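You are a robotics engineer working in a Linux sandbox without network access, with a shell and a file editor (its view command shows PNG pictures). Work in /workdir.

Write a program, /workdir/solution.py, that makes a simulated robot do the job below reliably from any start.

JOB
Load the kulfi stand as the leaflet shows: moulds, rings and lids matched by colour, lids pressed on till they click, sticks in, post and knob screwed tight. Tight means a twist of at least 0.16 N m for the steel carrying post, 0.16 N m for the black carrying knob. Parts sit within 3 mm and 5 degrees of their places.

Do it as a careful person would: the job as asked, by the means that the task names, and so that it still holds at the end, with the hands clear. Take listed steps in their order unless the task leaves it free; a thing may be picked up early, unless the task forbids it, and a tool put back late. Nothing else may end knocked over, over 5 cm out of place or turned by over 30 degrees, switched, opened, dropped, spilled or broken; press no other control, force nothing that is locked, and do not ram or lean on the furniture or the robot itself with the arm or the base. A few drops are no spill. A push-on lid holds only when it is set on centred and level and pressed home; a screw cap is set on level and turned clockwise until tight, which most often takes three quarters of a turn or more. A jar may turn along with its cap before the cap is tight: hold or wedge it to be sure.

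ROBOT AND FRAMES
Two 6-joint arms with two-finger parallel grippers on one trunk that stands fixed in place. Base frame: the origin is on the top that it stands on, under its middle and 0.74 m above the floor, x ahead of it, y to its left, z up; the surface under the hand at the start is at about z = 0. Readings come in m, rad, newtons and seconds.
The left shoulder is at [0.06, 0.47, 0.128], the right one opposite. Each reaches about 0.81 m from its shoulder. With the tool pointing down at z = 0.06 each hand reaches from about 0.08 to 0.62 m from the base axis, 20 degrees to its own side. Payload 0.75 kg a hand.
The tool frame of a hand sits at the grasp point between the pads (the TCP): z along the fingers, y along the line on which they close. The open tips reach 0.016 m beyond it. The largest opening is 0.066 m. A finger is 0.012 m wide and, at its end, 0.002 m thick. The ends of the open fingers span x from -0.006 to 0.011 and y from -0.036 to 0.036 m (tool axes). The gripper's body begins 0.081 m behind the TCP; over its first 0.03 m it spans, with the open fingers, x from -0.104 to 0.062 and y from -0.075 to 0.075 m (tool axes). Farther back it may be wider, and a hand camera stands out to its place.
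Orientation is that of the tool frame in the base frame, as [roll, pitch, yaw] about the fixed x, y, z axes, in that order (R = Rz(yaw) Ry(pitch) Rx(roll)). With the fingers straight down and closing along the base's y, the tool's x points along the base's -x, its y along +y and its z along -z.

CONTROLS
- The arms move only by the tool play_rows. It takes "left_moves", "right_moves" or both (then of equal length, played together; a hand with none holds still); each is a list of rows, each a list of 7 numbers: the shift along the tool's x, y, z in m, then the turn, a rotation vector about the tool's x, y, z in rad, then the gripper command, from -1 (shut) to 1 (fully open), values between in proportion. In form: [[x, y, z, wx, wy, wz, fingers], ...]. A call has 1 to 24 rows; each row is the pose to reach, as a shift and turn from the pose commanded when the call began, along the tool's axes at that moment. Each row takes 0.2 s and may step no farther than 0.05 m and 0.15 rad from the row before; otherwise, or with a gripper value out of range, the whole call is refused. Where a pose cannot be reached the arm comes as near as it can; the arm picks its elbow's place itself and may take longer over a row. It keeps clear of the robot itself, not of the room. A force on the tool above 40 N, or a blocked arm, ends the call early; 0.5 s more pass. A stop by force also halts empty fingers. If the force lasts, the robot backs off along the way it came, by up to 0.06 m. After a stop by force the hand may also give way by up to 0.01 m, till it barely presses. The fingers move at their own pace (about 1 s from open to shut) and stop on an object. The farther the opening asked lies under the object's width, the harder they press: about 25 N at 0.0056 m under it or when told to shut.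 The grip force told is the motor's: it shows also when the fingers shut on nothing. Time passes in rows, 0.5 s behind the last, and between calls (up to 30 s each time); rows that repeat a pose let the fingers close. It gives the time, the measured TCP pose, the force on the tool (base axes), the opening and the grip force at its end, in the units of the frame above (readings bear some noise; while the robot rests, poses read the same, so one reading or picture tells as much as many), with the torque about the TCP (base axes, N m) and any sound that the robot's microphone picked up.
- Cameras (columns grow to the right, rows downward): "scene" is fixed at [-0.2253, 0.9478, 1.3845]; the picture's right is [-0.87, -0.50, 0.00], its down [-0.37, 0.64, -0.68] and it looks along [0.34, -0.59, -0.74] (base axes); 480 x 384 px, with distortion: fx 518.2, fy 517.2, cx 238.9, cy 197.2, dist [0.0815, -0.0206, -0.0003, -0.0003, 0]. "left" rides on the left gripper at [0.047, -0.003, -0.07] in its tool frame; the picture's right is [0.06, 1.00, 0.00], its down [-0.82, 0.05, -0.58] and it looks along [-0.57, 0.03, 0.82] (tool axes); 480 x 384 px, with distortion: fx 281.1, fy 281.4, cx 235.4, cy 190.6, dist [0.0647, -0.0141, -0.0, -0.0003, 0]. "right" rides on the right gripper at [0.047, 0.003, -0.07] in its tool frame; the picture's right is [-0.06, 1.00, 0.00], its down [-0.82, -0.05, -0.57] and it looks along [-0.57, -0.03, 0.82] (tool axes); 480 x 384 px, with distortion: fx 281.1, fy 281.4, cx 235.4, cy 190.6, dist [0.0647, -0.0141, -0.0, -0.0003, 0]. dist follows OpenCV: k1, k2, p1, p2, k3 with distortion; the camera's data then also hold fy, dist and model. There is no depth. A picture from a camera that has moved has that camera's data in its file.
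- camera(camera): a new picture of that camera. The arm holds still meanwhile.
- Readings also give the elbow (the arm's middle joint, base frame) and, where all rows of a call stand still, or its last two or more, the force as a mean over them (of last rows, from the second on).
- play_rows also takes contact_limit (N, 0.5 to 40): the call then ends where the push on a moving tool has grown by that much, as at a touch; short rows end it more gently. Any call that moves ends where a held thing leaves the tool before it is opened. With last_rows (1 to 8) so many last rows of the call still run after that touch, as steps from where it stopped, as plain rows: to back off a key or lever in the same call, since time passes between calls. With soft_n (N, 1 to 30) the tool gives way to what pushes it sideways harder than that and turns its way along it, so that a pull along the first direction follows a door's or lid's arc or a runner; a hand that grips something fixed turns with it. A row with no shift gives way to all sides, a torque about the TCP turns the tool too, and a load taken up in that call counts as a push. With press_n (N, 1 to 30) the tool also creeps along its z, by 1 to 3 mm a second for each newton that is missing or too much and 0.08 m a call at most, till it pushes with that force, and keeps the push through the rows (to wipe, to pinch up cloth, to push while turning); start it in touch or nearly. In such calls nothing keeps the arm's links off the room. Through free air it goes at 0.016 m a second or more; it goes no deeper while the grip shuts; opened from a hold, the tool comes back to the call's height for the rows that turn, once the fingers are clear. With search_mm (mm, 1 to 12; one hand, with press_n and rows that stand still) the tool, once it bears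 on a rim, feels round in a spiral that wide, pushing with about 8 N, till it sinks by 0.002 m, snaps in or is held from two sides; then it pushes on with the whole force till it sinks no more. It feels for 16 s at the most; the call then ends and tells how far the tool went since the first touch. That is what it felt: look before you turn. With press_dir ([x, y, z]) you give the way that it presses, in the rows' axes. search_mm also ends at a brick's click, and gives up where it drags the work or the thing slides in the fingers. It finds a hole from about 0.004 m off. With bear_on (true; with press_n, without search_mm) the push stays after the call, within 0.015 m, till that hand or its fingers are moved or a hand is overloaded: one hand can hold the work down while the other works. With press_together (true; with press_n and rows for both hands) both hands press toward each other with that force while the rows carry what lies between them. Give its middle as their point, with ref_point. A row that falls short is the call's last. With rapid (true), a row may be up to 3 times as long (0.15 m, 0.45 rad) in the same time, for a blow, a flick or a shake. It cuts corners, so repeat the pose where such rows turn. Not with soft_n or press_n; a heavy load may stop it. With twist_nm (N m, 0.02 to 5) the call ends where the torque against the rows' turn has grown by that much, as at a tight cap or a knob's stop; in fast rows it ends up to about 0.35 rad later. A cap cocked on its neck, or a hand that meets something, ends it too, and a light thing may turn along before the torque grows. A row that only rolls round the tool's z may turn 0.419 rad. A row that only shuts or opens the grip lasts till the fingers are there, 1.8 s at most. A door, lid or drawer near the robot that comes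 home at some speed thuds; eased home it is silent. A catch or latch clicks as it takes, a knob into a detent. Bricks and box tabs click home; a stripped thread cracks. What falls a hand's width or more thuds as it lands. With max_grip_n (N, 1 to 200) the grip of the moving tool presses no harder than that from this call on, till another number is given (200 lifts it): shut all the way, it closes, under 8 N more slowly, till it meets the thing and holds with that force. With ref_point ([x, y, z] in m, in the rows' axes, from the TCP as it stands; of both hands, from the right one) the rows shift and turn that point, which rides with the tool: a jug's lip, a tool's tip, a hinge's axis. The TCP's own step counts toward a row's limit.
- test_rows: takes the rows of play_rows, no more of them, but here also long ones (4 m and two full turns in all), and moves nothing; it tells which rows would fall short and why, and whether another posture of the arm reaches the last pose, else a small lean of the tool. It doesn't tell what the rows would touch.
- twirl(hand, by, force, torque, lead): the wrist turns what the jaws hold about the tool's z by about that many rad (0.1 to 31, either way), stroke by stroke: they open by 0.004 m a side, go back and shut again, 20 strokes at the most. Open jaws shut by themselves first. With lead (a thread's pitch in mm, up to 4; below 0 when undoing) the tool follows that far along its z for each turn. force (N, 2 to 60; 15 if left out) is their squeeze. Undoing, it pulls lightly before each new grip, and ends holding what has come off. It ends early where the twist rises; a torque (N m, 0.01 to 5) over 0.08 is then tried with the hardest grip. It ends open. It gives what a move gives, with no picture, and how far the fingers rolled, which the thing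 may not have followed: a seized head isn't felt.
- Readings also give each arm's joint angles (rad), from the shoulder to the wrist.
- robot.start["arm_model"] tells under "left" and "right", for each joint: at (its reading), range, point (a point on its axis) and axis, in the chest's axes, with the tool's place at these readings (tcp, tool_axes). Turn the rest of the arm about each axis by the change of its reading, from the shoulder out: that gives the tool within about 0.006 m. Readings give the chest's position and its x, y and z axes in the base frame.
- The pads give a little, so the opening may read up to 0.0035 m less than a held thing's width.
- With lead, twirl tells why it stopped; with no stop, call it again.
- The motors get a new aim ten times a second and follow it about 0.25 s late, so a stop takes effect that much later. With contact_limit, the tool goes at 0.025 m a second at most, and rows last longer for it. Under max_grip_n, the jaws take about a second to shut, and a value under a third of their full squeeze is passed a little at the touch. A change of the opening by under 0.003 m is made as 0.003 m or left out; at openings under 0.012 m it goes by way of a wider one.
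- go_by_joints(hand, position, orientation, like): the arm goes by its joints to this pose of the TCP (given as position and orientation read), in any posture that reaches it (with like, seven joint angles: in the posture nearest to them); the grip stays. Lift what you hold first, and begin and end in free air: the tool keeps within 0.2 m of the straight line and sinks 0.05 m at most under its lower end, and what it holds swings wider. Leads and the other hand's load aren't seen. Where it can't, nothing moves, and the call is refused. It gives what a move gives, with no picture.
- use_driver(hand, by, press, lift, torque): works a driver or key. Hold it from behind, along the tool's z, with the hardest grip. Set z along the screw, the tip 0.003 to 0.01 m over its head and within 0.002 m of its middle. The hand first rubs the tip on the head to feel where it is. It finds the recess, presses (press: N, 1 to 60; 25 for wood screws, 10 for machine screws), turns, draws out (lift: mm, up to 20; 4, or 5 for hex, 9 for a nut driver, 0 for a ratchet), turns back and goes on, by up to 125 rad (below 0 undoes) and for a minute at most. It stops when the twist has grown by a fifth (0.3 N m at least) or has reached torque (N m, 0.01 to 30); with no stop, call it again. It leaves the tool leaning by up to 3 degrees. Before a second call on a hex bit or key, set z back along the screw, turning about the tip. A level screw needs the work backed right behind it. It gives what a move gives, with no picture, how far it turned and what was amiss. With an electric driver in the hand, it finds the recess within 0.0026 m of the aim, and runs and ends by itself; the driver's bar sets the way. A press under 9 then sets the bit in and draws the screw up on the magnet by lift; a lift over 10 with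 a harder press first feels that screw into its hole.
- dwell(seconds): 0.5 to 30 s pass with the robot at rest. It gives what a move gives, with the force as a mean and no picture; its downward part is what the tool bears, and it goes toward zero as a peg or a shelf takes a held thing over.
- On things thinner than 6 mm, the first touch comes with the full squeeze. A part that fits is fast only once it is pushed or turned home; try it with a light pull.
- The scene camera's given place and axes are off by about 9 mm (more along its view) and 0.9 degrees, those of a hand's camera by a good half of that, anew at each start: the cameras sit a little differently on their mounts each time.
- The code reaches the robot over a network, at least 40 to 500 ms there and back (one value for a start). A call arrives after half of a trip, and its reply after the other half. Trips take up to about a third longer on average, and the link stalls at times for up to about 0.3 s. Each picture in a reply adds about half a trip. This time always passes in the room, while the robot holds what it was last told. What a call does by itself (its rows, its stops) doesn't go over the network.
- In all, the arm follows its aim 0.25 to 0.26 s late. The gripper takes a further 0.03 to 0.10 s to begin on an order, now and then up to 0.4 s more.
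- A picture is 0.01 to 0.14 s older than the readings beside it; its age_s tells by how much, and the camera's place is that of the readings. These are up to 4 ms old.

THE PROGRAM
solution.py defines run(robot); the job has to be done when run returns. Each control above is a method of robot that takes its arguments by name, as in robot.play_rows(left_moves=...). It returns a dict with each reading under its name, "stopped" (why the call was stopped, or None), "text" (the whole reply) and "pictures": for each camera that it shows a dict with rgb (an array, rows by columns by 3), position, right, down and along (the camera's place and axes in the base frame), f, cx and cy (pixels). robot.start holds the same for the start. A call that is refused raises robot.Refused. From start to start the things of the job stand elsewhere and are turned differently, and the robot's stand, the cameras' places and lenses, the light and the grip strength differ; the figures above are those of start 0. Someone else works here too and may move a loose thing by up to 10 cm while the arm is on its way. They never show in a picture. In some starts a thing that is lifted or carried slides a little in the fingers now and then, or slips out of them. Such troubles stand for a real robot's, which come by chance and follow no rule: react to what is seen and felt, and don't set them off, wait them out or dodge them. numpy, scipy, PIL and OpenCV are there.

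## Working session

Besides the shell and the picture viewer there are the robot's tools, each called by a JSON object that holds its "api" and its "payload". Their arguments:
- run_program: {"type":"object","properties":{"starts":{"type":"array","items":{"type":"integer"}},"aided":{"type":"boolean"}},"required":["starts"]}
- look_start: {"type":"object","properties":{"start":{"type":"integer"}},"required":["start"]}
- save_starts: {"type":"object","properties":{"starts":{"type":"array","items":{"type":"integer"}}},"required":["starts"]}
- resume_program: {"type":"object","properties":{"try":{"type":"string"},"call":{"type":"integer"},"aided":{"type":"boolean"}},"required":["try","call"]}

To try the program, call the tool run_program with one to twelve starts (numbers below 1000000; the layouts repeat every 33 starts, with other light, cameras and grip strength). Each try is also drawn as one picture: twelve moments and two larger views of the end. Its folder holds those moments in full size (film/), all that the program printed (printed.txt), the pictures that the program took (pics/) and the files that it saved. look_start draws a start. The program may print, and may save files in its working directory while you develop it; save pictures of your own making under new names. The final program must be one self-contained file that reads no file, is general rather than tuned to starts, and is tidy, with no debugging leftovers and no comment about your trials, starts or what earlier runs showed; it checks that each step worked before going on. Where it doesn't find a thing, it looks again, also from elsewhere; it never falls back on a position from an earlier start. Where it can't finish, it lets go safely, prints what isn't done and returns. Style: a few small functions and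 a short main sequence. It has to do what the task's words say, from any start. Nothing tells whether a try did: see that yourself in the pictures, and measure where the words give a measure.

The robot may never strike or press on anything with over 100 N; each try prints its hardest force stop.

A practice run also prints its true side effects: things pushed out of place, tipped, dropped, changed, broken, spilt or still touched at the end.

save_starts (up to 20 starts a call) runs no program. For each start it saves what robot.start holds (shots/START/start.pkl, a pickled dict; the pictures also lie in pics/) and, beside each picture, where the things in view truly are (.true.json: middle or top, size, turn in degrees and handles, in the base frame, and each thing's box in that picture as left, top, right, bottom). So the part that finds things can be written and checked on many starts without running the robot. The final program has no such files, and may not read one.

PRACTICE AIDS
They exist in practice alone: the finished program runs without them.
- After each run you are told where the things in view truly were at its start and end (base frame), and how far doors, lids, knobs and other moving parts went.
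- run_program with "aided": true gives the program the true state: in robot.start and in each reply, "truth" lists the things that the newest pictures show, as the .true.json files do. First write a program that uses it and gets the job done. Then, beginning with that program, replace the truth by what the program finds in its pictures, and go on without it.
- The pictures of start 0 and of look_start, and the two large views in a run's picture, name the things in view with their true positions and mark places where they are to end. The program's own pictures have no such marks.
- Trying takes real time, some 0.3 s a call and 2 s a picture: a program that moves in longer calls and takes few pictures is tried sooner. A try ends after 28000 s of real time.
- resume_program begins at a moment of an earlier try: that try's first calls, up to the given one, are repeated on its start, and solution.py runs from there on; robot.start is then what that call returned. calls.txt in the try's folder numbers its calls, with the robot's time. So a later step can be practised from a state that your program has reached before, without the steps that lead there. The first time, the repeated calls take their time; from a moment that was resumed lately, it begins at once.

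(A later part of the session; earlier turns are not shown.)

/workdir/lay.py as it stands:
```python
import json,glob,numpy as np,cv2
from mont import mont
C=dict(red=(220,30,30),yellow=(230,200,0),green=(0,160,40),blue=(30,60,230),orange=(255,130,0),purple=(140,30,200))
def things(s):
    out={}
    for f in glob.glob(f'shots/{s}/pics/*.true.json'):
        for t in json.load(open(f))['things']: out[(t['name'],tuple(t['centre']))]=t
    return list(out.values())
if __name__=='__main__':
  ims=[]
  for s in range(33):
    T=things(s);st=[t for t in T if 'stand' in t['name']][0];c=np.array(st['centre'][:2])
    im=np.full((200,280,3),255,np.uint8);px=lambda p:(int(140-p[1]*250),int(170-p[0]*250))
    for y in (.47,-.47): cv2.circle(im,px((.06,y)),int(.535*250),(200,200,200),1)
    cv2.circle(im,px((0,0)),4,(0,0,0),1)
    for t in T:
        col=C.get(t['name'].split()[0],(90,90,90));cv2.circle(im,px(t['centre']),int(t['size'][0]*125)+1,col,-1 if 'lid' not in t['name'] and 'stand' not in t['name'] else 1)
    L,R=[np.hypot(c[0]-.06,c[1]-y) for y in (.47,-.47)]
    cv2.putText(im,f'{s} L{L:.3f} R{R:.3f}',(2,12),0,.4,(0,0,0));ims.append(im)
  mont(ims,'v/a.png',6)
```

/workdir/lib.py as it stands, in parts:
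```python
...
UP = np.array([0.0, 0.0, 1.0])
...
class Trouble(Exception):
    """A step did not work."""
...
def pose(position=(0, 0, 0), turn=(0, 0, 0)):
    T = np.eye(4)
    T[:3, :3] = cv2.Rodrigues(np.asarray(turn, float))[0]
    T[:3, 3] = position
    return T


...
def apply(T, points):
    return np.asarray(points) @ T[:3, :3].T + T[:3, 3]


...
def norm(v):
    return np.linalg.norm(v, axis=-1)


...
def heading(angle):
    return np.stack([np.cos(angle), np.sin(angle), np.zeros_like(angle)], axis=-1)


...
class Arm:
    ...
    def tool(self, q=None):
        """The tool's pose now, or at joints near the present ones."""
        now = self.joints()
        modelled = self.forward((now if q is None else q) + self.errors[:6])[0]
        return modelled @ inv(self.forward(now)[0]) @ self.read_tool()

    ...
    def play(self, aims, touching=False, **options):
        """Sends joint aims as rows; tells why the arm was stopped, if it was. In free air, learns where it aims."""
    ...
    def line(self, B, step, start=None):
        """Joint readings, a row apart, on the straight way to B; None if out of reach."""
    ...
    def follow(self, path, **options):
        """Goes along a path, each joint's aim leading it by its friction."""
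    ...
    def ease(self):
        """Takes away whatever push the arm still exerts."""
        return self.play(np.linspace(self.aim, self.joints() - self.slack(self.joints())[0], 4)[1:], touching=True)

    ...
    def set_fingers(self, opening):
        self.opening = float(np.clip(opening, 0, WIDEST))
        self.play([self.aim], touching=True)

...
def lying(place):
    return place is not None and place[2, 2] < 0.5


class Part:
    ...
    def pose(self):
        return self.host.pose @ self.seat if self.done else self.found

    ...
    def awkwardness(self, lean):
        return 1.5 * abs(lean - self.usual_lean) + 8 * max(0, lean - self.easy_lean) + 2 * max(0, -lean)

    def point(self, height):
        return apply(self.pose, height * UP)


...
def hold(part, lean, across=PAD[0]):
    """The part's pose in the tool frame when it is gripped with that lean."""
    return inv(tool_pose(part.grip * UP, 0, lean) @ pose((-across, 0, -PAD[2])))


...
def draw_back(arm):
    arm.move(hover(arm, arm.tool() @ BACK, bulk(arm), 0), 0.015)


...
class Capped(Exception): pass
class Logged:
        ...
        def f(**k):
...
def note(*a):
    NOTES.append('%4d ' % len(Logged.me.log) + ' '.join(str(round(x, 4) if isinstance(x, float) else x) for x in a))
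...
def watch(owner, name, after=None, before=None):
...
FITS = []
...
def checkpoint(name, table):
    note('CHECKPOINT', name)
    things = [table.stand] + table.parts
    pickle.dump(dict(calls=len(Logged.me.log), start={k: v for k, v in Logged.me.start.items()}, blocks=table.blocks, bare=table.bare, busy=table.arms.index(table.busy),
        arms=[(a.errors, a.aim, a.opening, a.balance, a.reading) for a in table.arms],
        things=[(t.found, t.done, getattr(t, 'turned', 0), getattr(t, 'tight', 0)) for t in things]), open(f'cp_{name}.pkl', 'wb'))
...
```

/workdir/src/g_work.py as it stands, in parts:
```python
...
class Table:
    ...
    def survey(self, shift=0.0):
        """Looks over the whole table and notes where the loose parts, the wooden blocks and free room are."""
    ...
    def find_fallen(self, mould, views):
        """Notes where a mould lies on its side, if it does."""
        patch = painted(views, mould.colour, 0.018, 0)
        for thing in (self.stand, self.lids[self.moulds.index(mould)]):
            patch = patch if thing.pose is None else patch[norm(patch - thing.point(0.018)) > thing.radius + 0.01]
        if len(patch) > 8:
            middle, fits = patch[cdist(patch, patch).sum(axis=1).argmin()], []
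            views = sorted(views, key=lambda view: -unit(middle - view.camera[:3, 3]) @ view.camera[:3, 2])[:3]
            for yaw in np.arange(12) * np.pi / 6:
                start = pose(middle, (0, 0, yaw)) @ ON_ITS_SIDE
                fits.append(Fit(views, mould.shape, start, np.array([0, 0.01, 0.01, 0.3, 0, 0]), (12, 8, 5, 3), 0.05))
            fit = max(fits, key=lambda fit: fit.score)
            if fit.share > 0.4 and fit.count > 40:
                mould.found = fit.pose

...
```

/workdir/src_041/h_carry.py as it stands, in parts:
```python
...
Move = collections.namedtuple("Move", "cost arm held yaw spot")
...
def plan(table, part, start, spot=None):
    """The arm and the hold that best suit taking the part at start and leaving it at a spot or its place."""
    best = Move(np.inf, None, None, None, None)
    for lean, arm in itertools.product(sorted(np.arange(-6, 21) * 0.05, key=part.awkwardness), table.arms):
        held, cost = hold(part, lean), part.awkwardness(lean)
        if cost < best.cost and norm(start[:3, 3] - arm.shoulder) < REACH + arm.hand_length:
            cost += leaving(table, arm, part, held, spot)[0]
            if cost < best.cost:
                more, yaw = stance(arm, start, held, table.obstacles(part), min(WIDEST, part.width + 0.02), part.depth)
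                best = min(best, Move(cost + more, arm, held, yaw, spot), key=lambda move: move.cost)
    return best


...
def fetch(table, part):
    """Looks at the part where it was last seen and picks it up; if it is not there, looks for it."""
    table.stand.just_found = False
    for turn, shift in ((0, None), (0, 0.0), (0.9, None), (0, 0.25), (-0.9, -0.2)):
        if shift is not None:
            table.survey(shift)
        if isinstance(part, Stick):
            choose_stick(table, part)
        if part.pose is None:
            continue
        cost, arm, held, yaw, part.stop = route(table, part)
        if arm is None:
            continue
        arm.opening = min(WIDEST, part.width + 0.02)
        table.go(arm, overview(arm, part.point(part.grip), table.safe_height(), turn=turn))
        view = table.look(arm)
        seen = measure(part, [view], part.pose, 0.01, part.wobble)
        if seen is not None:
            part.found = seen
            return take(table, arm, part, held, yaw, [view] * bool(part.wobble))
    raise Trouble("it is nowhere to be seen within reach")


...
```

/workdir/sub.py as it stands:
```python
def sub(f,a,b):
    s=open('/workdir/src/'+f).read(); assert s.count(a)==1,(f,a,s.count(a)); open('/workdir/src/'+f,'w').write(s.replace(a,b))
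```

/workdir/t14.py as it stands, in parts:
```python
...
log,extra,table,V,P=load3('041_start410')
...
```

```bash
cd /workdir && cat src/b_arm.py src/dev.py; cat build.sh; ls ex; cat ex/full.py ex/slide.py
```

```text
# ---------------------------------------------------------------- the arms

JOINTS = [0, 1, 3, 4, 5, 6]
FRICTION = np.array([[4.7, 0, 5, 4, 3, 7],  # rad that a joint trails its aim
                     [0, 26, 12, 0, 18, 0]]) * 1e-3  # and how much more per m of lever
SAG = np.array([0, 36, 25, 30, 20, 0]) * 1e-3  # rad it hangs below its aim, per m of lever
JERK = np.array([0, 0, 0.4, 0, 0.6, 0])  # the share of its friction that a joint makes up by itself in a small step
STIFFNESS = np.array([63.0, 200.0, 230.0, 15.0, 82.0, 8.0])  # N m per rad
WIDEST = 0.066
REACH = 0.597  # shoulder to wrist, with the elbow still a little bent
MAST = np.array([-0.045, 0, 0.06, 0.5])  # x, y, radius, top
HAND_CORNERS = [*itertools.product((-0.104, -0.02, 0.07), (-0.075, 0, 0.075), (-0.081, -0.14)),
                (0, -0.036, 0.016), (0, 0.036, 0.016)]


def paces(rows):
    """Shares of a way that takes about that many rows, starting and ending gently."""
    steps = np.ones(1) if rows < 0.4 else np.r_[0.5, np.ones(int(rows)), 0.5]
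    return np.cumsum(steps) / steps.sum()


class Arm:
    """One arm. Poses are true ones: the readings corrected by the calibration."""

    def __init__(self, robot, name):
        self.robot, self.name, self.reading = robot, name, robot.start
        model = robot.start["arm_model"][name]
        chest = np.array(robot.start["chest position"])
        self.rest = np.array(model["at"])[JOINTS]
        self.limits = np.array(model["range"])[JOINTS]
        self.points = np.array(model["point"])[JOINTS] + chest
        self.axes = unit(np.array(model["axis"])[JOINTS])
        self.rest_tool = pose(model["tcp"] + chest, Rotation.from_matrix(np.transpose(model["tool_axes"])).as_rotvec())
        self.shoulder = self.points[1]
        self.hand_length = norm(self.rest_tool[:3, 3] - self.points[4])
        self.side = np.sign(self.shoulder[1])
        self.clockwise = np.r_[np.zeros(5), np.sign(self.axes[5] @ self.rest_tool[:3, 2])]  # in joint angles
        self.mount = inv(self.read_tool()) @ camera_pose(robot.start["pictures"][name])
        self.errors = np.zeros(12)  # six joint offsets, then the camera's shift and turn on its mount
        self.aim = self.joints() - self.slack(self.joints())[0]
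        self.opening = WIDEST
        self.balance = None
        self.load = None  # the part in the fingers
        self.held, self.taken = None, None  # its pose in the tool frame: now, and when it was gripped
        self.sounds = ""

    def forward(self, q):
        """The tool's pose and the Jacobian."""
        T, points, axes = np.eye(4), [], []
        for point, axis, angle in zip(self.points, self.axes, q - self.rest):
            points.append(apply(T, point))
            axes.append(T[:3, :3] @ axis)
            step = pose(turn=axis * angle)
            step[:3, 3] = point - step[:3, :3] @ point
            T = T @ step
        T = T @ self.rest_tool
        return T, np.vstack([np.cross(axes, T[:3, 3] - np.array(points)).T, np.transpose(axes)])

    def stretch(self, T):
        return norm(T[:3, 3] - self.hand_length * T[:3, 2] - self.shoulder)

    def roomy(self, T):
        """Whether hand and wrist keep their distance from the arm's own foot and from the camera mast."""
        if norm(apply(T, HAND_CORNERS)[:, :2] - MAST[:2]).min() < MAST[2] + 0.025:
            return False
        wrist = T[:3, 3] - self.hand_length * T[:3, 2] - self.shoulder
        askew = norm(untwist(inv(tool_pose(T[:3, 3], self.bearing(T[:3, 3]), -0.2)) @ T)[3:])
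        needed = 0.125 + min(0.25 * max(0.0, askew - 0.15), 0.098 if T[2, 3] < 0.08 else 0.048)
        return norm(wrist[:2]) > 0.09 and norm(wrist) > 0.17 and norm(T[:2, 3] - self.shoulder[:2]) > needed

    def slack(self, q):
        """How far each joint sags from its aim in that posture, and how far it sticks either way."""
        lever = self.forward(q)[1][2]
        return -SAG * lever, FRICTION[0] + FRICTION[1] * np.abs(lever)

    def bearing(self, position):
        return np.arctan2(position[1] - self.shoulder[1], position[0] - self.shoulder[0])

    def solve(self, T, near=None):
        """The joint readings at which the tool is truly at T, or None. A straight wrist gives a little in angle."""
        if self.stretch(T) > REACH + 0.006:
            return None
        waist = self.bearing(T[:3, 3] - self.hand_length * T[:3, 2])
        q = np.array([self.axes[0, 2] * waist, 0.1, 1.2, 0, 0.8, 0] if near is None else near)
        weight, calm = np.array([1, 1, 1, 0.1, 0.1, 0.1]), np.array([0, 0, 0, 1e-5, 0, 0])
        for _ in range(60):
            now, J = self.forward(q + self.errors[:6])
            miss, J = np.r_[T[:3, 3] - now[:3, 3], untwist(T @ inv(now))[3:]], J * weight[:, None]
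            step = np.linalg.solve(J.T @ J + np.diag(calm + 1e-5), J.T @ (miss * weight) - calm * q)
            q = q + step / max(1.0, np.abs(step).max() / 0.3)
            if np.abs(step).max() < 1e-4:
                break
        inside = (q > self.limits[:, 0] + 0.04).all() and (q < self.limits[:, 1] - 0.04).all()
        return q if inside and norm(miss[:3]) < 3e-4 and norm(miss[3:]) < 0.06 else None

    def value(self, key):
        return np.array(self.reading[f"{self.name}_{key}"])

    def joints(self):
        return self.value("joint angles")[JOINTS]

    def read_tool(self):
        return pose(self.value("position"), Rotation.from_euler("xyz", self.value("orientation")).as_rotvec())

    def tool(self, q=None):
        """The tool's pose now, or at joints near the present ones."""
        now = self.joints()
        modelled = self.forward((now if q is None else q) + self.errors[:6])[0]
        return modelled @ inv(self.forward(now)[0]) @ self.read_tool()

    def rows_for(self, a, b):
        step = untwist(inv(self.forward(a)[0]) @ self.forward(b)[0])
        return 1 + int(max(norm(step[:3]) / 0.046, norm(step[3:]) / 0.142))

    def play(self, aims, touching=False, **options):
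        """Sends joint aims as rows; tells why the arm was stopped, if it was. In free air, learns where it aims."""
        aims = [q for a, b in zip([self.aim, *aims], aims) for q in np.linspace(a, b, self.rows_for(a, b) + 1)[1:]]
        for first in range(0, len(aims), 24):
            back, batch, expected = inv(self.forward(self.aim)[0]), aims[first:first + 24], self.joints()
            rows = [[*untwist(back @ self.forward(q)[0]).tolist(), 2 * self.opening / WIDEST - 1] for q in batch]
            try:
                self.reading = self.robot.play_rows(**{self.name + "_moves": rows}, **options)
            except self.robot.Refused as refusal:
                raise Trouble(str(refusal)) from refusal
            self.sounds += self.reading.get("heard", "")
            if self.reading["stopped"]:
                self.aim = self.joints()
                return self.reading["stopped"]
            for aim in batch:
                sag, stick = self.slack(aim)
                expected = np.clip(expected, aim + sag - stick, aim + sag + stick)
            self.aim = batch[-1] + (0 if touching else 0.6 * (self.joints() - expected))
        return None

    def line(self, B, step, start=None):
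        """Joint readings, a row apart, on the straight way to B; None if out of reach."""
        q = self.joints() if start is None else start
        A, path = self.forward(q + self.errors[:6])[0], []
        way = untwist(inv(A) @ B)
        for share in paces(max(norm(way[:3]) / step, norm(way[3:]) / 0.09)):
            q = self.solve(A @ twist(share * way), q)
            if q is None:
                return None
            path.append(q)
        return path

    def swing(self, goal, start=None):
        """Joint readings, a row apart, on the straight way in joint space."""
        start = self.joints() if start is None else start
        fine = [self.forward(q)[0] for q in np.linspace(start, goal, 9)]
        moves = np.array([untwist(inv(a) @ b) for a, b in zip(fine, fine[1:])])
        shift, turn = 8 * norm(moves[:, :3]).max(), 8 * norm(moves[:, 3:]).max()
        rows = max(shift / 0.036, turn / 0.11, np.abs(goal - start).max() / 0.15)
        return [start + share * (goal - start) for share in paces(rows)]

    def follow(self, path, **options):
        """Goes along a path, each joint's aim leading it by its friction."""
        if path is None:
            raise OutOfReach(f"the {self.name} arm cannot reach")
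        aims, last = [], self.joints()
        lead = self.aim - last + self.slack(last)[0]
        for q in path:
            going, (sag, stick) = np.abs(q - last) > 0.0015, self.slack(q)
            lead = np.where(going, np.sign(q - last) * stick, lead)
            aims.append(q + lead - sag)
            last = np.where(going, q, last)
        return self.play(aims, **options)

    def expect_free(self, stopped):
        if stopped:
            raise Trouble(f"the {self.name} hand met something or lost its load")

    def move(self, T, step=0.025, **options):
        self.expect_free(self.follow(self.line(T, step), **options))

    def go(self, T):
        goal = self.solve(T)
        return self.follow(None if goal is None else self.swing(goal))

    def sunk(self, T, point):
        """The joints as they are, but the shoulder turned till that point of the tool is as high as T puts it."""
        q = self.joints()
        for _ in range(3):
            now = apply(self.tool(q), point)
            q[1] += (apply(T, point)[2] - now[2]) / (apply(self.tool(q + [0, 1e-3, 0, 0, 0, 0]), point) - now)[2] * 1e-3
        return q

    def settle(self, T, point, within, ahead=False):
        """Corrects until that point of the tool lies where T puts it; or, ahead, will do so once the shoulder sinks."""
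        for attempt in range(10):
            q = self.sunk(T, point) if ahead else self.joints()
            miss = apply(T, point) - apply(self.tool(q), point)
            if norm(miss * [1, 1, 0.6]) < within * (1 + 0.15 * attempt):
                break
            change = self.correction(q, T, point, ahead)
            sag, stick = self.slack(self.joints())
            aim = self.joints() + change + np.sign(change) * stick * (1 - JERK) - sag
            self.expect_free(self.play([np.where(change != 0, aim, self.aim)]))

    def correction(self, q, T, point, ahead):
        """A small step from q toward T that moves as few joints as it can."""
        now, J = self.tool(q), self.forward(q + self.errors[:6])[1]
        J[:3] += np.cross(J[3:].T, apply(now, point) - now[:3, 3]).T
        weight = np.array([1, 1, 0 if ahead else 0.6, 0.04, 0.04, 0.02])
        miss = np.r_[apply(T, point) - apply(now, point), untwist(T @ inv(now))[3:]] * weight
        J, best = J * weight[:, None], (np.inf, None)
        for used in itertools.product((False, True), repeat=6):
            part = J * used
            change = np.linalg.solve(part.T @ part + 2e-4 * np.eye(6), part.T @ miss)
            cost = norm(miss - J @ change) ** 2 + 0.002 ** 2 * (part ** 2).sum()
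            if any(used) and not (ahead and used[1]) and cost < best[0]:
                best = cost, change
        return best[1]

    def over(self, T, gap):
        """The pose from which the shoulder alone sinks the tool by gap to T."""
        q = self.solve(T, self.joints())
        if q is None:
            raise OutOfReach(f"the {self.name} arm cannot reach")
        q[1] += gap / self.forward(q)[1][2, 1]
        return self.forward(q + self.errors[:6])[0]

    def sink(self, T, point, step=0.003, **options):
        """Lowers that point to the height T gives it by the shoulder alone, which moves it straight down."""
        start, goal = self.joints(), self.sunk(T, point)
        rows = norm(self.tool(goal)[:3, 3] - self.tool()[:3, 3]) / step
        return self.follow([start + share * (goal - start) for share in paces(rows)], touching=True, **options)

    def press(self, force):
        """Changes the downward push at the pads by that much, bending the aim as the load will bend the joints."""
        bend = self.forward(self.joints() + self.errors[:6])[1][2] * -force / STIFFNESS
        return self.play([self.aim + bend] * 2, touching=True)

    def ease(self):
        """Takes away whatever push the arm still exerts."""
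        return self.play(np.linspace(self.aim, self.joints() - self.slack(self.joints())[0], 4)[1:], touching=True)

    def twist_felt(self):
        """The torque against a clockwise turn of the tool, joint friction included."""
        torques = [self.robot.dwell(seconds=0.5)[self.name + "_torque"] for _ in range(2)] + [self.value("torque")]
        return -float(np.mean(torques, axis=0) @ self.read_tool()[:3, 2])

    def set_fingers(self, opening):
        self.opening = float(np.clip(opening, 0, WIDEST))
        self.play([self.aim], touching=True)

    def laden(self):
        """Whether the fingers still have their load, be it only by its top."""
        return self.load is not None and self.value("width") > 0.003

    def look(self):
        return View(self.robot.camera(camera=self.name)["pictures"][self.name], self)



import pickle, time, os, sys, glob
np.set_printoptions(precision=4, suppress=True, linewidth=220)
NOTES, REC = [], []
class Capped(Exception): pass
class Logged:
    def __init__(s, robot):
        s.r = robot; s.start = robot.start; s.Refused = robot.Refused; s.log = []; Logged.me = s; s.t0 = time.time()
    def __getattr__(s, fn):
        def f(**k):
            if len(s.log) > 1900 or time.time() - s.t0 > 6500: raise Capped()
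            r = getattr(s.r, fn)(**k)
            keep = dict(r)
            if r.get('pictures'):
                keep['pictures'] = {n: dict(p, rgb=None) for n, p in r['pictures'].items() if fn == 'camera'}
            s.log.append((fn, k, keep))
            extra = {a: b for a, b in r.items() if not (a in s.start or a in ('taken', 'truth') or 'joints allow' in a or 'mean force' in a or 'stops so far' in a or a.startswith('stopped'))}
            if extra or r['stopped']: note('  !', fn, r['stopped'], extra)
            return r
        return f
def note(*a):
    NOTES.append('%4d ' % len(Logged.me.log) + ' '.join(str(round(x, 4) if isinstance(x, float) else x) for x in a))
def dump(**extra):
    extra['rec'] = REC
    open('notes.txt', 'w').write('\n'.join(NOTES) + '\n')
    pickle.dump((Logged.me.start, Logged.me.log, extra), open('log.pkl', 'wb'))
def mm(x): return (np.asarray(x) * 1e3).round(1)
def watch(owner, name, after=None, before=None):
    f = owner[name] if isinstance(owner, dict) else getattr(owner, name)
    def g(*a, **k):
        if before: before(*a, **k)
        try: r = f(*a, **k)
        except Trouble as t:
            if name in ('load', 'screw_tight', 'calibrate'): note('TROUBLE', t)
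            raise
        if after: after(r, *a, **k)
        return r
    if isinstance(owner, dict): owner[name] = g
    else: setattr(owner, name, g)
G = globals()
FITS = []
def snap_(v): return (getattr(v, 'id', None), [(t.name, T) for t, T in v.things])
def best_fit(): 
    f = max(FITS, key=lambda f: f.score); n = len(FITS); FITS.clear(); return n, f.count, round(f.share, 2), mm(f.change), f.pose[:3, 3]
watch(Fit, '__init__', lambda r, s, *a, **k: FITS.append(s))
watch(Arm, 'look', lambda v, s: setattr(v, 'id', len(Logged.me.log)))
def a_measure(r, part, views, start, *a):
    note('measure', part.name, *best_fit()[1:]); REC.append(('measure', part.name, [snap_(v) for v in views], start, a, r))
watch(G, 'measure', a_measure, lambda *a: FITS.clear())
def b_grip(arm, view): FITS.clear(); arm._b = arm.held, snap_(view)
def a_grip(r, arm, view):
    p = arm.load; note('in hand', p.name, *best_fit()[:3], mm(untwist(pose(-p.grip*UP) @ inv(arm._b[0]) @ arm.held @ pose(p.grip*UP))), 'w', view.width)
    REC.append(('grip', p.name, [arm._b[1]], arm._b[0], (), arm.held))
watch(G, 'check_grip', a_grip, b_grip)
def b_stand(t, views): FITS.clear(); t._b = t.stand.found
def a_stand(r, t, views): note('stand', r, *best_fit(), 'yaw', round(np.arctan2(t.stand.found[1, 0], t.stand.found[0, 0]), 3)); REC.append(('stand', 'stand', [snap_(v) for v in views], t._b, (), t.stand.found))
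watch(Table, 'see_stand', a_stand, b_stand)
watch(Table, 'refind_stand', None, lambda *a: note('refind'))
watch(Table, 'take_stock', lambda r, t, *a: note('survey', [(p.name[:3], None if p.found is None else p.found[:2, 3].round(3).tolist()) for p in t.parts if not p.done]))
watch(G, 'likely_places', lambda r, part, *a: note('  survey scores', part.name, [round(float(s), 2) for p, s in r[:8 if isinstance(part, Stick) else 3]]))
watch(G, 'adjust', lambda r, arms, s: s[-1][1].shape is not RINGS and note('calib', r[0][:2, 3], r[1].round(1), mm(s[-1][0].arm.errors)))
watch(G, 'route', lambda r, t, part: note('plan', part.name, r.cost, *(() if r.arm is None else (r.arm.name, 'lean', round(np.arcsin(r.held[2, 0]), 2), 'turn', round(r.yaw - r.arm.bearing(part.pose[:3, 3]), 2), None if r.spot is None else r.spot[:2, 3]))))
def a_settle(r, arm, T, point, within, ahead=False):
    q = arm.sunk(T, point) if ahead else arm.joints()
    if within < 0.002: note('settle', sys._getframe(2).f_code.co_name, mm(apply(arm.tool(q), point) - apply(T, point)), *([mm(apply(arm.tool(), point) - apply(T, point))[2]] * ahead))
watch(Arm, 'settle', a_settle)
watch(Arm, 'sink', lambda r, arm, T, point: note('sink', mm(apply(arm.tool(), point) - apply(T, point)), 'z', mm(apply(arm.tool(), point)[2]), arm.value('contact_force')))
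watch(Arm, 'press', lambda r, arm, f: note('  press', mm(arm.tool()[:3, 3]), arm.value('contact_force')))
watch(Arm, 'set_fingers', lambda r, arm, o: o == 0 and note('grip', arm.value('width'), arm.value('finger_force')))
watch(G, 'release', None, lambda arm, part, T: note('release', mm(above(arm, T)), 'vs nominal', mm(apply(arm.tool(), arm.held[:3, 3]) - part.place[:3, 3])))
watch(G, 'set_down', None, lambda *a: note('SET DOWN'))
watch(G, 'press_from_above', None, lambda *a: note('FROM ABOVE'))
watch(G, 'stroke_for', lambda r, arm, part: note('screw', arm.name, r[0], r[1] is not None and np.ptp(r[1])))
watch(G, 'stroke', lambda r, t, arm, part, *a: note('stroke', r, part.turned))
watch(Arm, 'twist_felt', lambda r, arm: note('  twist', r))
watch(G, 'tighten', lambda r, *a: note('tighten', r))
watch(G, 'calibrate'); watch(G, 'screw_tight', None, lambda t, part: checkpoint(part.name + '_on', t))
SEEN = set()
def b_load(t, part, put):
    kind = type(part).__name__
    if kind not in SEEN: SEEN.add(kind); checkpoint(kind, t)
    note('=====', part.name, 'clock', Logged.me.log[-1][2].get('clock') if Logged.me.log else 0, 'real', round(time.time() - Logged.me.t0), 'cpu', round(time.process_time()))
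watch(G, 'load', None, b_load)

def checkpoint(name, table):
    note('CHECKPOINT', name)
    things = [table.stand] + table.parts
    pickle.dump(dict(calls=len(Logged.me.log), start={k: v for k, v in Logged.me.start.items()}, blocks=table.blocks, bare=table.bare, busy=table.arms.index(table.busy),
        arms=[(a.errors, a.aim, a.opening, a.balance, a.reading) for a in table.arms],
        things=[(t.found, t.done, getattr(t, 'turned', 0), getattr(t, 'tight', 0)) for t in things]), open(f'cp_{name}.pkl', 'wb'))
def restore(robot, path):
    cp = pickle.load(open(path, 'rb'))
    robot.start = cp['start']
    arms = [Arm(robot, n) for n in ('left', 'right')]
    for a, x in zip(arms, cp['arms']): a.errors, a.aim, a.opening, a.balance, a.reading = x
    table = _Table(arms)
    table.blocks, table.bare, table.busy = cp['blocks'], cp['bare'], arms[cp['busy']]
    for t, x in zip([table.stand] + table.parts, cp['things']):
        t.found, t.done = x[:2]
        if isinstance(t, Screwed): t.turned, t.tight = x[2:]
    return table
def resume_path(robot):
    if robot.start['clock'] < 1: return None
    best = []
    for p in sorted(glob.glob('/workdir/runs/*/cp_*.pkl')):
        if p < '/workdir/runs/029': continue
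        cp = pickle.load(open(p, 'rb'))
        best.append((sum(norm(np.array(a[4][n + '_position']) - robot.start[n + '_position']) for a, n in zip(cp['arms'], ('left', 'right'))), p))
    note('resume', min(best)); return min(best)[1]
#!/bin/bash
# usage: build.sh [dev main]; without one: the final program
cd /workdir
cat src/[a-c]_*.py src/[d-w]_*.py src/dev.py > lib.py
if [ -n "$1" ]; then cat lib.py $1 > solution.py; else cat src/[a-w]_*.py > solution.py; fi
python3 -c "import solution"; python3 -m pyflakes solution.py 2>/dev/null | head
full.py
full_026.py
kin.py
lib0.py
lib1.py
m1.py
m2.py
m3.py
m4.py
m5.py
m6.py
m7.py
m8.py
m9.py
probe.py
slide.py
stock.py
vis0.py

_run, _Table = run, Table
def run(robot):
    robot = Logged(robot); made = []
    path = resume_path(robot)
    def make(arms):
        made.append(restore(robot, path) if path else _Table(arms)); return made[0]
    G['Table'] = make
    if path:
        robot.start = pickle.load(open(path, 'rb'))['start']
        _insist = insist
        G['insist'] = lambda name, step, *a: None if name in ('stand', 'table') or step is screw_tight and a[1].tight else _insist(name, step, *a)
    try:
        _run(robot)
    except Capped:
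        note('CAPPED'); print('CAPPED')
    finally:
        note('END real', round(time.time() - robot.t0), 'cpu', round(time.process_time()), 'MB', __import__('resource').getrusage(0).ru_maxrss // 1024)
        dump(errors=[a.errors for a in made[0].arms])
        print(len(robot.log), 'calls;', '; '.join(' '.join(n.split()[2:]) for n in NOTES if 'TROUBLE' in n)[:600])

_run, _Table = run, Table
def run(robot):
    robot = Logged(robot); made = []
    path = resume_path(robot)
    def make(arms):
        made.append(restore(robot, path) if path else _Table(arms)); return made[0]
    G['Table'] = make
    if path:
        robot.start = pickle.load(open(path, 'rb'))['start']
        _insist = insist
        G['insist'] = lambda name, step, *a: None if name in ('stand', 'table') or step is screw_tight and a[1].tight else _insist(name, step, *a)
    try:
        _run(robot)
    except Capped:
        note('CAPPED'); print('CAPPED')
    finally:
        note('END real', round(time.time() - robot.t0), 'cpu', round(time.process_time()), 'MB', __import__('resource').getrusage(0).ru_maxrss // 1024)
        dump(errors=[a.errors for a in made[0].arms])
        print(len(robot.log), 'calls;', '; '.join(' '.join(n.split()[2:]) for n in NOTES if 'TROUBLE' in n)[:600])

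_move = Arm.move
def move(arm, T, *a, **k):
    if isinstance(arm.load, Post) and not hasattr(arm, 'slid'):
        arm.slid = True
        arm.set_fingers(0.034); _move(arm, shifted(arm.tool(), 0.029 * UP), 0.012); arm.set_fingers(0)
        note('EMULATED SLIDE', arm.value('width'))
    return _move(arm, T, *a, **k)
Arm.move = move
def stroke_for(*a): raise Capped()
```

```bash
cd /workdir && cat > /tmp/e1.py <<'EOF'
from sub import sub
sub('h_carry.py', '''    best = Move(np.inf, None, None, None, None)
    for lean, arm in itertools.product(sorted(np.arange(-6, 21) * 0.05, key=part.awkwardness), table.arms):
        held, cost = hold(part, lean), part.awkwardness(lean)
''', '''    best = Move(np.inf, None, None, None, None)
    leans = [(part.awkwardness(lean), lean) for lean in np.arange(-6, 21) * 0.05]
    if lying(start) and spot is not None:
        leans = [(abs(lean - 0.9), side * lean) for lean in np.arange(0.6, 1.25, 0.1) for side in (1, -1)]
    for (cost, lean), arm in itertools.product(sorted(leans), table.arms):
        held = hold(part, lean)
''')
sub('h_carry.py', '''        if shift is not None:
            table.survey(shift)
        if isinstance(part, Stick):
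''', '''        views = [] if shift is None else table.survey(shift)
        if views and isinstance(part, Mould):
            table.find_fallen(part, views)
        if isinstance(part, Stick):
''')
sub('g_work.py', 'fit.share > 0.4 and fit.count > 40', 'fit.share > 0.4 and fit.count > 120')
EOF
python3 /tmp/e1.py; cat t14.py; cat src/c_vis.py; cat mock.py | head -80
```

```text
from rp3 import *
import time
log,extra,table,V,P=load3('041_start410')
ids=sorted(V)
notes=[int(l.split()[0]) for l in open('runs/041_start410/notes.txt') if 'survey [' in l]
import pickle
cp=pickle.load(open('runs/041_start410/cp_Mould.pkl','rb'))
for t,x in zip([table.stand]+table.parts,cp['things']): t.found,t.done=x[:2]
m=P['blue mould']; ims=[]
for end in notes[:5]:
    views=[V[i] for i in ids if end-44<i<=end]
    for v in views: v.things=[]
    for name in ('blue mould','orange mould','red mould'):
        m=P[name]; keep=m.found; FITS.clear(); t0=time.time()
        table.find_fallen(m,views)
        print(end,len(views),name,lying(m.found),m.point(0.0475).round(4),m.found[:3,2].round(3),sorted([(round(f.share,2),f.count) for f in FITS])[::-1][:5],round(time.time()-t0,1))
        if lying(m.found) and len(ims)<6:
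            vs=sorted(views, key=lambda view: -unit(m.point(0.05) - view.camera[:3, 3]) @ view.camera[:3, 2])[:3]
            ims+=[overlay(v,m.shape,m.found,60,3) for v in vs]
        m.found=keep
cv2.imwrite('v/a.png',np.vstack([np.hstack(ims[i:i+3]) for i in range(0,len(ims),3)])[...,::-1])

# ---------------------------------------------------------------- pictures and outlines

TABLE_COLOUR = np.array([160.0, 126.0, 114.0])
PAINTS = {  # hue from, to; saturation from, to; brightness from, to; after white balance on the table
    "red": (-14, 10, 0.52, 1, 35, 999),
    "orange": [(12, 30, 0.70, 1, 75, 999), (12, 37, 0.62, 1, 165, 999)],  # the second range: over-exposed
    "yellow": [(33, 58, 0.60, 1, 50, 165), (38, 66, 0.60, 1, 50, 999), (44, 66, 0.42, 1, 160, 999)],
    "green": (80, 155, 0.25, 1, 25, 999),
    "blue": (198, 238, 0.27, 1, 30, 999),
    "purple": (255, 330, 0.25, 1, 28, 999),
    "kulfi": (29, 52, 0.30, 0.60, 70, 999),
    "white": (-30, 330, 0, 0.20, 115, 999),
    "black": (-30, 330, 0, 0.40, 0, 58),
    "grey": (-30, 330, 0, 0.17, 0, 120),
    "steel": (-30, 330, 0, 0.21, 62, 999),
    "dull": (-30, 330, 0, 0.23, 30, 999),
    "wood": (18, 36, 0.45, 0.75, 55, 190),
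    "table": (-2, 22, 0.20, 0.40, 85, 215),
}
ANY = ("any",)  # one paint all over, of no particular colour
FINGER_OUTLINE = np.array([(10, -1.2, 15), (-3, -1.2, 15), (-25, -1, -60),
                           (-25, 100, -60), (3, 100, 15), (3, 32, 15)]) * 1e-3


def camera_pose(picture):
    axes = np.transpose([picture["right"], picture["down"], picture["along"]])
    return pose(picture["position"], Rotation.from_matrix(axes).as_rotvec())


def sample(image, pixels, outside=0):
    pixels = np.asarray(pixels, np.float32)
    return cv2.remap(image, pixels[..., 0], pixels[..., 1], cv2.INTER_LINEAR, borderValue=outside)


def paint_masks(rgb):
    """Where each paint shows, packed into bits."""
    hsv, masks = cv2.cvtColor(rgb, cv2.COLOR_RGB2HSV), {}
    hsv[..., 0] = (hsv[..., 0] + 30) % 360 - 30
    for paint, ranges in PAINTS.items():
        shows = [cv2.inRange(hsv, *limits.T) for limits in np.reshape(ranges, (-1, 3, 2)).astype(float)]
        masks[paint] = np.packbits(np.any(shows, axis=0), axis=1)
    return masks


class View:
    """A hand camera's picture, with the camera's true pose and the things that may hide others in it."""

    def __init__(self, picture, arm):
        self.arm, self.lens, self.q = arm, {key: picture[key] for key in ("f", "fy", "cx", "cy", "dist")}, arm.joints()
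        self.given = inv(arm.forward(self.q)[0]) @ camera_pose(picture)
        self.width = float(arm.value("width"))
        self.update()
        self.rgb = cv2.GaussianBlur(picture["rgb"].astype(np.float32), (0, 0), 0.7)
        self.rgb *= self.white_balance()
        self.masks, self.clear, self.things = paint_masks(self.rgb), self.beside_fingers(), []

    def update(self):
        """Takes the poses of tool and camera from the arm's calibration as it stands now."""
        T, self.jacobian = self.arm.forward(self.q + self.arm.errors[:6])
        self.tool = T @ self.given @ inv(self.arm.mount)
        self.camera = T @ self.given @ twist(self.arm.errors[6:])

    def white_balance(self):
        """Channel gains that give the table its usual colour; kept from earlier where little table shows."""
        pixels = self.rgb[::4, ::4].reshape(-1, 3) + 1
        tint, usual = np.log(pixels[:, ::2] / pixels[:, 1:2]), np.log(TABLE_COLOUR[::2] / TABLE_COLOUR[1])
        centre = usual if self.arm.balance is None else usual - np.log(self.arm.balance[::2] / self.arm.balance[1])
        for spread in (0.14, 0.1, 0.07, 0.05) if self.arm.balance is None else (0.05,):
            table = (norm(tint - centre) < spread) & (pixels[:, 1] > 60)
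            centre = np.median(tint[table], axis=0) if table.any() else centre
        if table.mean() > 0.15:
            self.arm.balance = (TABLE_COLOUR / np.median(pixels[table], axis=0)).astype(np.float32)
        return 1.0 if self.arm.balance is None else self.arm.balance

    def beside_fingers(self):
        """1 where the picture is not taken up by the fingers."""
        clear = np.ones(self.rgb.shape[:2], np.float32)
        for side in (-1, 1):
            corners = self.project(apply(self.tool, (FINGER_OUTLINE + [0, self.width / 2, 0]) * [1, side, 1]))
            cv2.fillPoly(clear, [np.round(corners).astype(np.int32)], 0)
        return clear

    def mask(self, *paints):
        bits = np.bitwise_or.reduce([self.masks[paint] for paint in paints])
        return np.unpackbits(bits, axis=1, count=self.clear.shape[1]) * self.clear

    def project(self, points):
        local = (np.asarray(points) - self.camera[:3, 3]) @ self.camera[:3, :3]
        flat = local[..., :2] / np.maximum(local[..., 2:], 1e-3)
        r2, lens = np.minimum((flat ** 2).sum(-1, keepdims=True), 2.0), self.lens
        flat = flat * (1 + lens["dist"][0] * r2 + lens["dist"][1] * r2 ** 2)
        return flat * [lens["f"], lens["fy"]] + [lens["cx"], lens["cy"]]

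    def edges(self, paints, pixels, normals, span):
        """Where the paints end (with none, the sharpest edge) along each normal; and which were found."""
        steps = np.arange(-span - 6, span + 6.1, 0.5)
        line = pixels[:, None] + normals[:, None] * steps[:, None]
        rgb, clear = sample(self.rgb, line), sample(self.clear, line) > 0.99

        def at(values, offset):
            return values[:, 12 + offset:len(steps) - 12 + offset]

        before, slope, after = (norm(at(rgb, i + 1) - at(rgb, i - 1)) for i in (-1, 0, 1))
        score = slope * (slope >= before) * (slope >= after) * at(clear, -5) * at(clear, 5)
        score *= np.exp(-0.5 * (steps[12:-12] / span) ** 2)
        if paints and paints != ANY:
            inside = sample(self.mask(*paints), line)
            score *= np.maximum.reduce([at(inside, -3), at(inside, -5), 0.7 * at(inside, -8), 0.5 * at(inside, -12)])
            score *= 1 - np.minimum(at(inside, 3), at(inside, 6))
        best = np.arange(len(score)), score.argmax(axis=1)
        a, b, c = before[best], slope[best], after[best]
        offset = steps[best[1] + 12] + 0.25 * (a - c) / np.minimum(a - 2 * b + c, -1e-6)
        found = score[best] > 2.5
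        return pixels + normals * np.where(found, offset, 0)[:, None], found


class Cone:
    """A round piece or hole with radii r0 and r1 at heights z0 and z1. With paints None it only hides others."""

    def __init__(self, paints, z0, r0, z1, r1, hole=False, at=(0, 0, 0)):
        self.paints, self.z0, self.r0, self.z1, self.r1, self.hole, self.at = paints, z0, r0, z1, r1, hole, np.array(at)

    def outline(self, eye):
        """Points of the outline as seen from eye, the direction it runs in, and the way out of the material."""
        eye, slope = eye - self.at, (self.r1 - self.r0) / (self.z1 - self.z0)
        out = heading(np.linspace(0, 2 * np.pi, 48 if self.r1 > 0.01 else 20, endpoint=False))
        level = self.r0 + slope * (eye[2] - self.z0)
        low = ((out @ eye > level) != self.hole) == (eye[2] > (self.z0 + self.z1) / 2)
        points = out * np.where(low, self.r0, self.r1)[:, None] + np.outer(np.where(low, self.z0, self.z1), UP)
        along = np.cross(UP, out)
        if not self.hole and norm(eye[:2]) > abs(level):
            share = np.linspace(0, 1, int((self.z1 - self.z0) / 0.003) + 2)[1:-1, None]
            for sign in (-1, 1):
                way = heading(np.arctan2(eye[1], eye[0]) + sign * np.arccos(level / norm(eye[:2])))
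                a, b = way * self.r0 + UP * self.z0, way * self.r1 + UP * self.z1
                points, out = np.vstack([points, a + share * (b - a)]), np.vstack([out, 0 * share + way])
                along = np.vstack([along, 0 * share + unit(b - a)])
        return points + self.at, along, (slope * UP - out if self.hole else out - slope * UP)

    def covers(self, eye, points, paints):
        """Which of the points this piece hides; if it has their paints, also those it stands behind."""
        share = np.linspace(0, 1, 12)[:, None]
        far = (self.z0 + share * (self.z1 - self.z0) - eye[2]) / (points[:, 2] - eye[2] + 1e-9)
        across = (eye - self.at)[:2] + far[..., None] * (points - eye)[:, :2]
        within = norm(across) < self.r0 + share * (self.r1 - self.r0) - 1e-4
        return (within & (far > 0) & ((far < 1) | (self.paints == paints != ()))).any(axis=0)


class Edge:
    """A straight edge that hides nothing and is never hidden."""

    paints, hole = (), True

    def __init__(self, a, b):
        self.points = np.linspace(a, b, 20)[2:-2]

    def outline(self, eye):
        along = np.gradient(self.points, axis=0)
        return self.points, unit(along), unit(np.cross(along, self.points - eye))


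def trace(view, shape, T, span, others):
    """Pairs the outline with edges in the picture: model points, edge pixels, normals, and how many should show."""
    eye, pieces, shown = apply(inv(T), view.camera[:3, 3]), [(np.zeros((0, 3)), np.zeros((0, 2)), np.zeros((0, 2)))], 0
    for cone in (cone for cone in shape if cone.paints is not None):
        points, along, out = cone.outline(eye)
        bare = sample(view.clear, view.project(apply(T, points))[None])[0] > 0.99
        for cones, S in [(shape * (not cone.hole), np.eye(4))] + [(cones, inv(P) @ T) for cones, P in others]:
            for other in cones:
                if other is not cone and not other.hole and bare.any():
                    bare &= ~other.covers(apply(S, eye), apply(S, points), () if cone.hole else cone.paints)
        if bare.any():
            points, along, out = points[bare], along[bare], out[bare]
            pixels = view.project(apply(T, points))
            normals = unit(view.project(apply(T, points + 1e-5 * along)) - pixels)[:, ::-1] * [1, -1]
            normals *= np.sign(((view.project(apply(T, points + 1e-5 * out)) - pixels) * normals).sum(1))[:, None]
            edge, found = view.edges(cone.paints, pixels, normals, span)
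            shown += len(points)
            pieces.append((points[found], edge[found], normals[found]))
    return (*(np.concatenate(x) for x in zip(*pieces)), shown)


class Fit:
    """A shape's pose fitted to its outline in some views.

    play: how far each freedom may give, turning about the height pivot. own: the things that the shape stands for.
    """

    def __init__(self, views, shape, T, play, spans=(8, 5, 3, 2), pivot=0.0, own=()):
        play, x = np.maximum(play, 1e-7), np.zeros(6)
        before, after = T @ pose(pivot * UP), pose(-pivot * UP)

        def misses(x):
            S = before @ twist(x) @ after
            return np.concatenate([((view.project(apply(S, points)) - edge) * normals).sum(1)
                                   for view, (points, edge, normals, _) in zip(views, traces)])

        for span in spans:
            traces = [trace(view, shape, before @ twist(x) @ after, span,
                            [(thing.body, P) for thing, P in view.things if thing not in own]) for view in views]
            for scale in (span / 2, span / 4, span / 5):
                miss = misses(x)
                J = np.transpose([(misses(x + d) - miss) / 1e-6 for d in 1e-6 * np.eye(6)])
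                weight = 1 / (1 + (miss / scale) ** 2)
                self.information = J.T @ (J * weight[:, None])
                x = x - np.linalg.solve(self.information + np.diag(play ** -2.0), J.T @ (miss * weight) + x / play ** 2)
        self.shape, self.pose, self.change = shape, before @ twist(x) @ after, x
        self.count = int((np.abs(misses(x)) < 0.4 * spans[-1]).sum())
        shown = sum(t[3] for t in traces)
        self.share, self.score = self.count / max(1, shown), 1.5 * self.count - 0.5 * shown
import os, sys, pickle, types, time, traceback
import numpy as np
from lay import things
src=''.join(open(f).read() for f in sorted(__import__('glob').glob('src/[a-w]_*.py')))
def trial(n):
    M=types.ModuleType('m'); exec(compile(src,'sol','exec'),M.__dict__)
    start=pickle.load(open(f'shots/{n}/start.pkl','rb')); rng=np.random.default_rng(n); TH=things(n); out=[]
    class Robot:
        class Refused(Exception): pass
        def __init__(s):
            s.start=start; s.k={a:M.Arm(s,a) for a in ('left','right')}; s.C={a:k.read_tool() for a,k in s.k.items()}
            s.q={a:k.joints() for a,k in s.k.items()}; s.aim=dict(s.q); s.w={a:.066 for a in s.k}; s.n=0; s.rows=0; s.turn=0; s.tw=0
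            s.G={a:M.inv(k.forward(k.joints())[0])@k.read_tool() for a,k in s.k.items()}
        def reply(s,**x):
            s.n+=1; r=dict(start,stopped=None); r.update(x)
            for a,k in s.k.items():
                T=k.forward(s.q[a])[0]@s.G[a]; q7=np.zeros(7); q7[M.JOINTS]=s.q[a]
                r.update({a+'_position':T[:3,3],a+'_orientation':M.Rotation.from_matrix(T[:3,:3]).as_euler('xyz'),a+'_joint angles':q7,a+'_width':s.w[a],a+'_torque':[0,0,s.tw],a+'_finger_force':25})
            return r
        def dwell(s,**k): return s.reply()
        def play_rows(s,**kw):
            a=[x for x in kw if 'moves' in x][0][:-6]; k=s.k[a]; rows=np.array(kw[a+'_moves']); last=np.eye(4); s.rows+=len(rows)
            for row in rows:
                d=M.untwist(M.inv(last)@M.twist(row[:6])); last=M.twist(row[:6])
                if M.norm(d[:3])>.05 or M.norm(d[3:])>.15: out.append('REFUSED'); raise s.Refused('row')
                Cr=s.C[a]@last@M.inv(s.G[a]); aim=s.aim[a]
                for _ in range(3):
                    T,J=k.forward(aim); aim=aim+np.linalg.solve(J.T@J+1e-6*np.eye(6),J.T@np.r_[Cr[:3,3]-T[:3,3],M.untwist(Cr@M.inv(T))[3:]])
                s.aim[a]=aim; sag,st=k.slack(aim); s.q[a]=np.clip(s.q[a],aim+sag-st,aim+sag+st)
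            s.C[a]=s.C[a]@last; g=rows[-1,6]; s.w[a]=cur[0].width-.001 if g==-1 else (g+1)*.033
            s.tw=.35 if g==-1 else .05
            if 'twist_nm' in kw and cur[0].turned>cur[0].thread/M.PITCH-1: 
                s.C[a]=k.forward(s.q[a])[0]@s.G[a]; return s.reply(stopped='twist')
            return s.reply(heard='snap') if len(rows)==2 and np.allclose(rows[0],rows[1]) and (g>-1 or rng.random()<.15) else s.reply()
    cur=[None]; R=Robot(); tab=[]
    M.Arm.look=lambda s: types.SimpleNamespace(arm=s,tool=s.tool(),things=[])
    M.measure=lambda part,views,start,*a: start
    M.check_grip=lambda arm,view: 0
    M.Table.see_stand=lambda t,v: True
    def calibrate(t):
        st=[x for x in TH if 'stand' in x['name']][0]; t.stand.found=M.pose((*st['centre'][:2],0),(0,0,np.radians(st['yaw']))); t.busy=t.right; tab.append(t)
        for a in t.arms: a.go(M.parked(a))
    def survey(t,shift=0):
        if t.bare is not None: return
        if os.path.exists(f'v/stock_{n}.pkl'):
            t.blocks,t.bare,f,t.stand.found=pickle.load(open(f'v/stock_{n}.pkl','rb'))
            for p,x in zip(t.parts,f): p.found=x
            if t.post.found[1,3]>0: return
            t.post.found=M.pose((.45,.35,.0045)); return
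        used=[np.array(x['centre'][:2]) for x in TH]; sticks=[x for x in TH if 'stick' in x['name'] and 'rack' not in x['name'] and 'hold' not in x['name']]
        for p in t.parts:
            arm=t.right if isinstance(p,(M.Lid,M.Stick)) else t.left
            c=[x for x in TH if not isinstance(p,M.Stick) and p.name.split()[0] in x['name'] and p.name.split()[-1]==x['name'].split()[-1] and 'stand' not in x['name']]
            if isinstance(p,M.Stick) and sticks: c=[sticks.pop()]
            if c: xy=c[0]['centre'][:2]
            else:
                while True:
                    xy=arm.shoulder[:2]+rng.uniform(.19,.5)*M.heading(-arm.side*rng.uniform(0,1.5))[:2]
                    if min(M.norm(xy-u) for u in used)>.08 and M.norm(xy-t.stand.point(0)[:2])>.17: used.append(xy); break
            p.found=M.pose((*xy,p.rest))
        g=M.floor_grid((.25,0),(.24,.6),0)[::4,::4].reshape(-1,3)
        t.bare=np.vstack([g[M.norm(g[:,None,:2]-np.array(used)).min(1)>.075],*(p.point(0)*[1,1,0] for p in t.parts)])
    M.calibrate=calibrate; M.Table.survey=survey
    for name in ('load','screw_tight'):
        def wrap(f):
            def g(t,p,*a):
                cur[0]=p
                try: return f(t,p,*a)
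                except M.Trouble as e: out.append(f'{p.name}: {e} @{traceback.extract_tb(e.__traceback__)[2].name}'); raise
            return g
        setattr(M,name,wrap(getattr(M,name)))
    rt=M.route
    def route(t,p):
        r=rt(t,p)
        if r.arm is None: out.append('NOPLAN '+p.name); return r
        lean=np.arcsin(r.held[2,0]); home='r' if isinstance(p,(M.Lid,M.Stick)) else 'l'
        if r.spot is not None or r.cost>2.5 or lean>.52 or lean<-.01 or r.arm.name[0]!=home: out.append('%s%s %s %.2f c%.1f%s'%(p.name[:2],type(p).__name__[0],r.arm.name[0],lean,r.cost,'' if r.spot is None else ' >%.2f,%.2f'%tuple(r.spot[:2,3])))
        os.environ.get('V') and print(p.name,r.cost,r.arm.name,lean,r.spot is not None and r.spot[:2,3],flush=True)
        return r
    M.route=route
```

View /workdir/v/a.png

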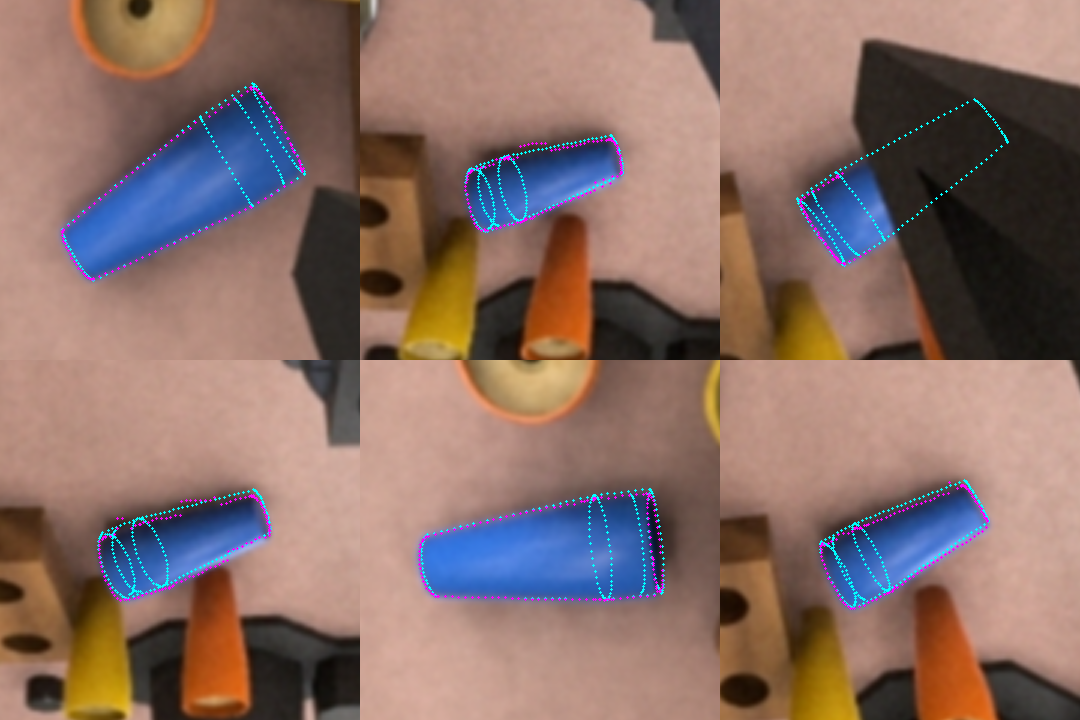

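```bash
cd /workdir && cat ex/full.py > ex/topple.py && cat >> ex/topple.py <<'EOF'

_fetch = fetch
STATE = {}
def fetch(table, part):
    if STATE and STATE['part'] is not part and STATE['part'].done: raise Capped()
    _fetch(table, part)
    if not STATE:
        STATE['part'] = part; arm = table.busy
        rng = np.random.default_rng(int(abs(Logged.me.start['left_position'][0]) * 1e5) + int(abs(part.found[0, 3]) * 1e5))
        foot = apply(arm.tool(), arm.held[:3, 3]); arm.ease()
        for _ in range(20):
            a = rng.uniform(0, 6.283)
            others = [m.point(0) for m in table.moulds if m is not part and m.pose is not None]
            if min(norm((foot + d * heading(a) - o)[:2]) for o in others for d in (0.03, 0.06, 0.09)) < 0.05: continue
            T = pose(foot - 0.035 * UP, 0.4 * heading(a + np.pi / 2)) @ pose(-foot) @ arm.tool()
            path = arm.line(T, 0.01)
            if path is not None: break
        arm.follow(path); arm.set_fingers(0.066); arm.play([arm.aim] * 4); arm.load = None
        note('EMULATED TOPPLE', a); draw_back(arm); checkpoint('toppled', table)
        raise Trouble('emulated')
def a_fallen(r, t, m, views): note('fallen?', m.name, lying(m.found), *(() if m.found is None else (m.point(0.0475), m.found[:3, 2])), sorted([(round(f.share, 2), f.count) for f in FITS])[::-1][:3])
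watch(Table, 'find_fallen', a_fallen, lambda *a: FITS.clear())
EOF
./build.sh ex/topple.py; python3 mock.py 5 2>&1 | tail -3
```

```text
Done. Twist on the post: 0.30 N m, on the knob: 0.30 N m.
5 473 calls 3088 rows 14s [0.0, 0.1, 0.0, 0.2] grL l 0.20 c0.0
```

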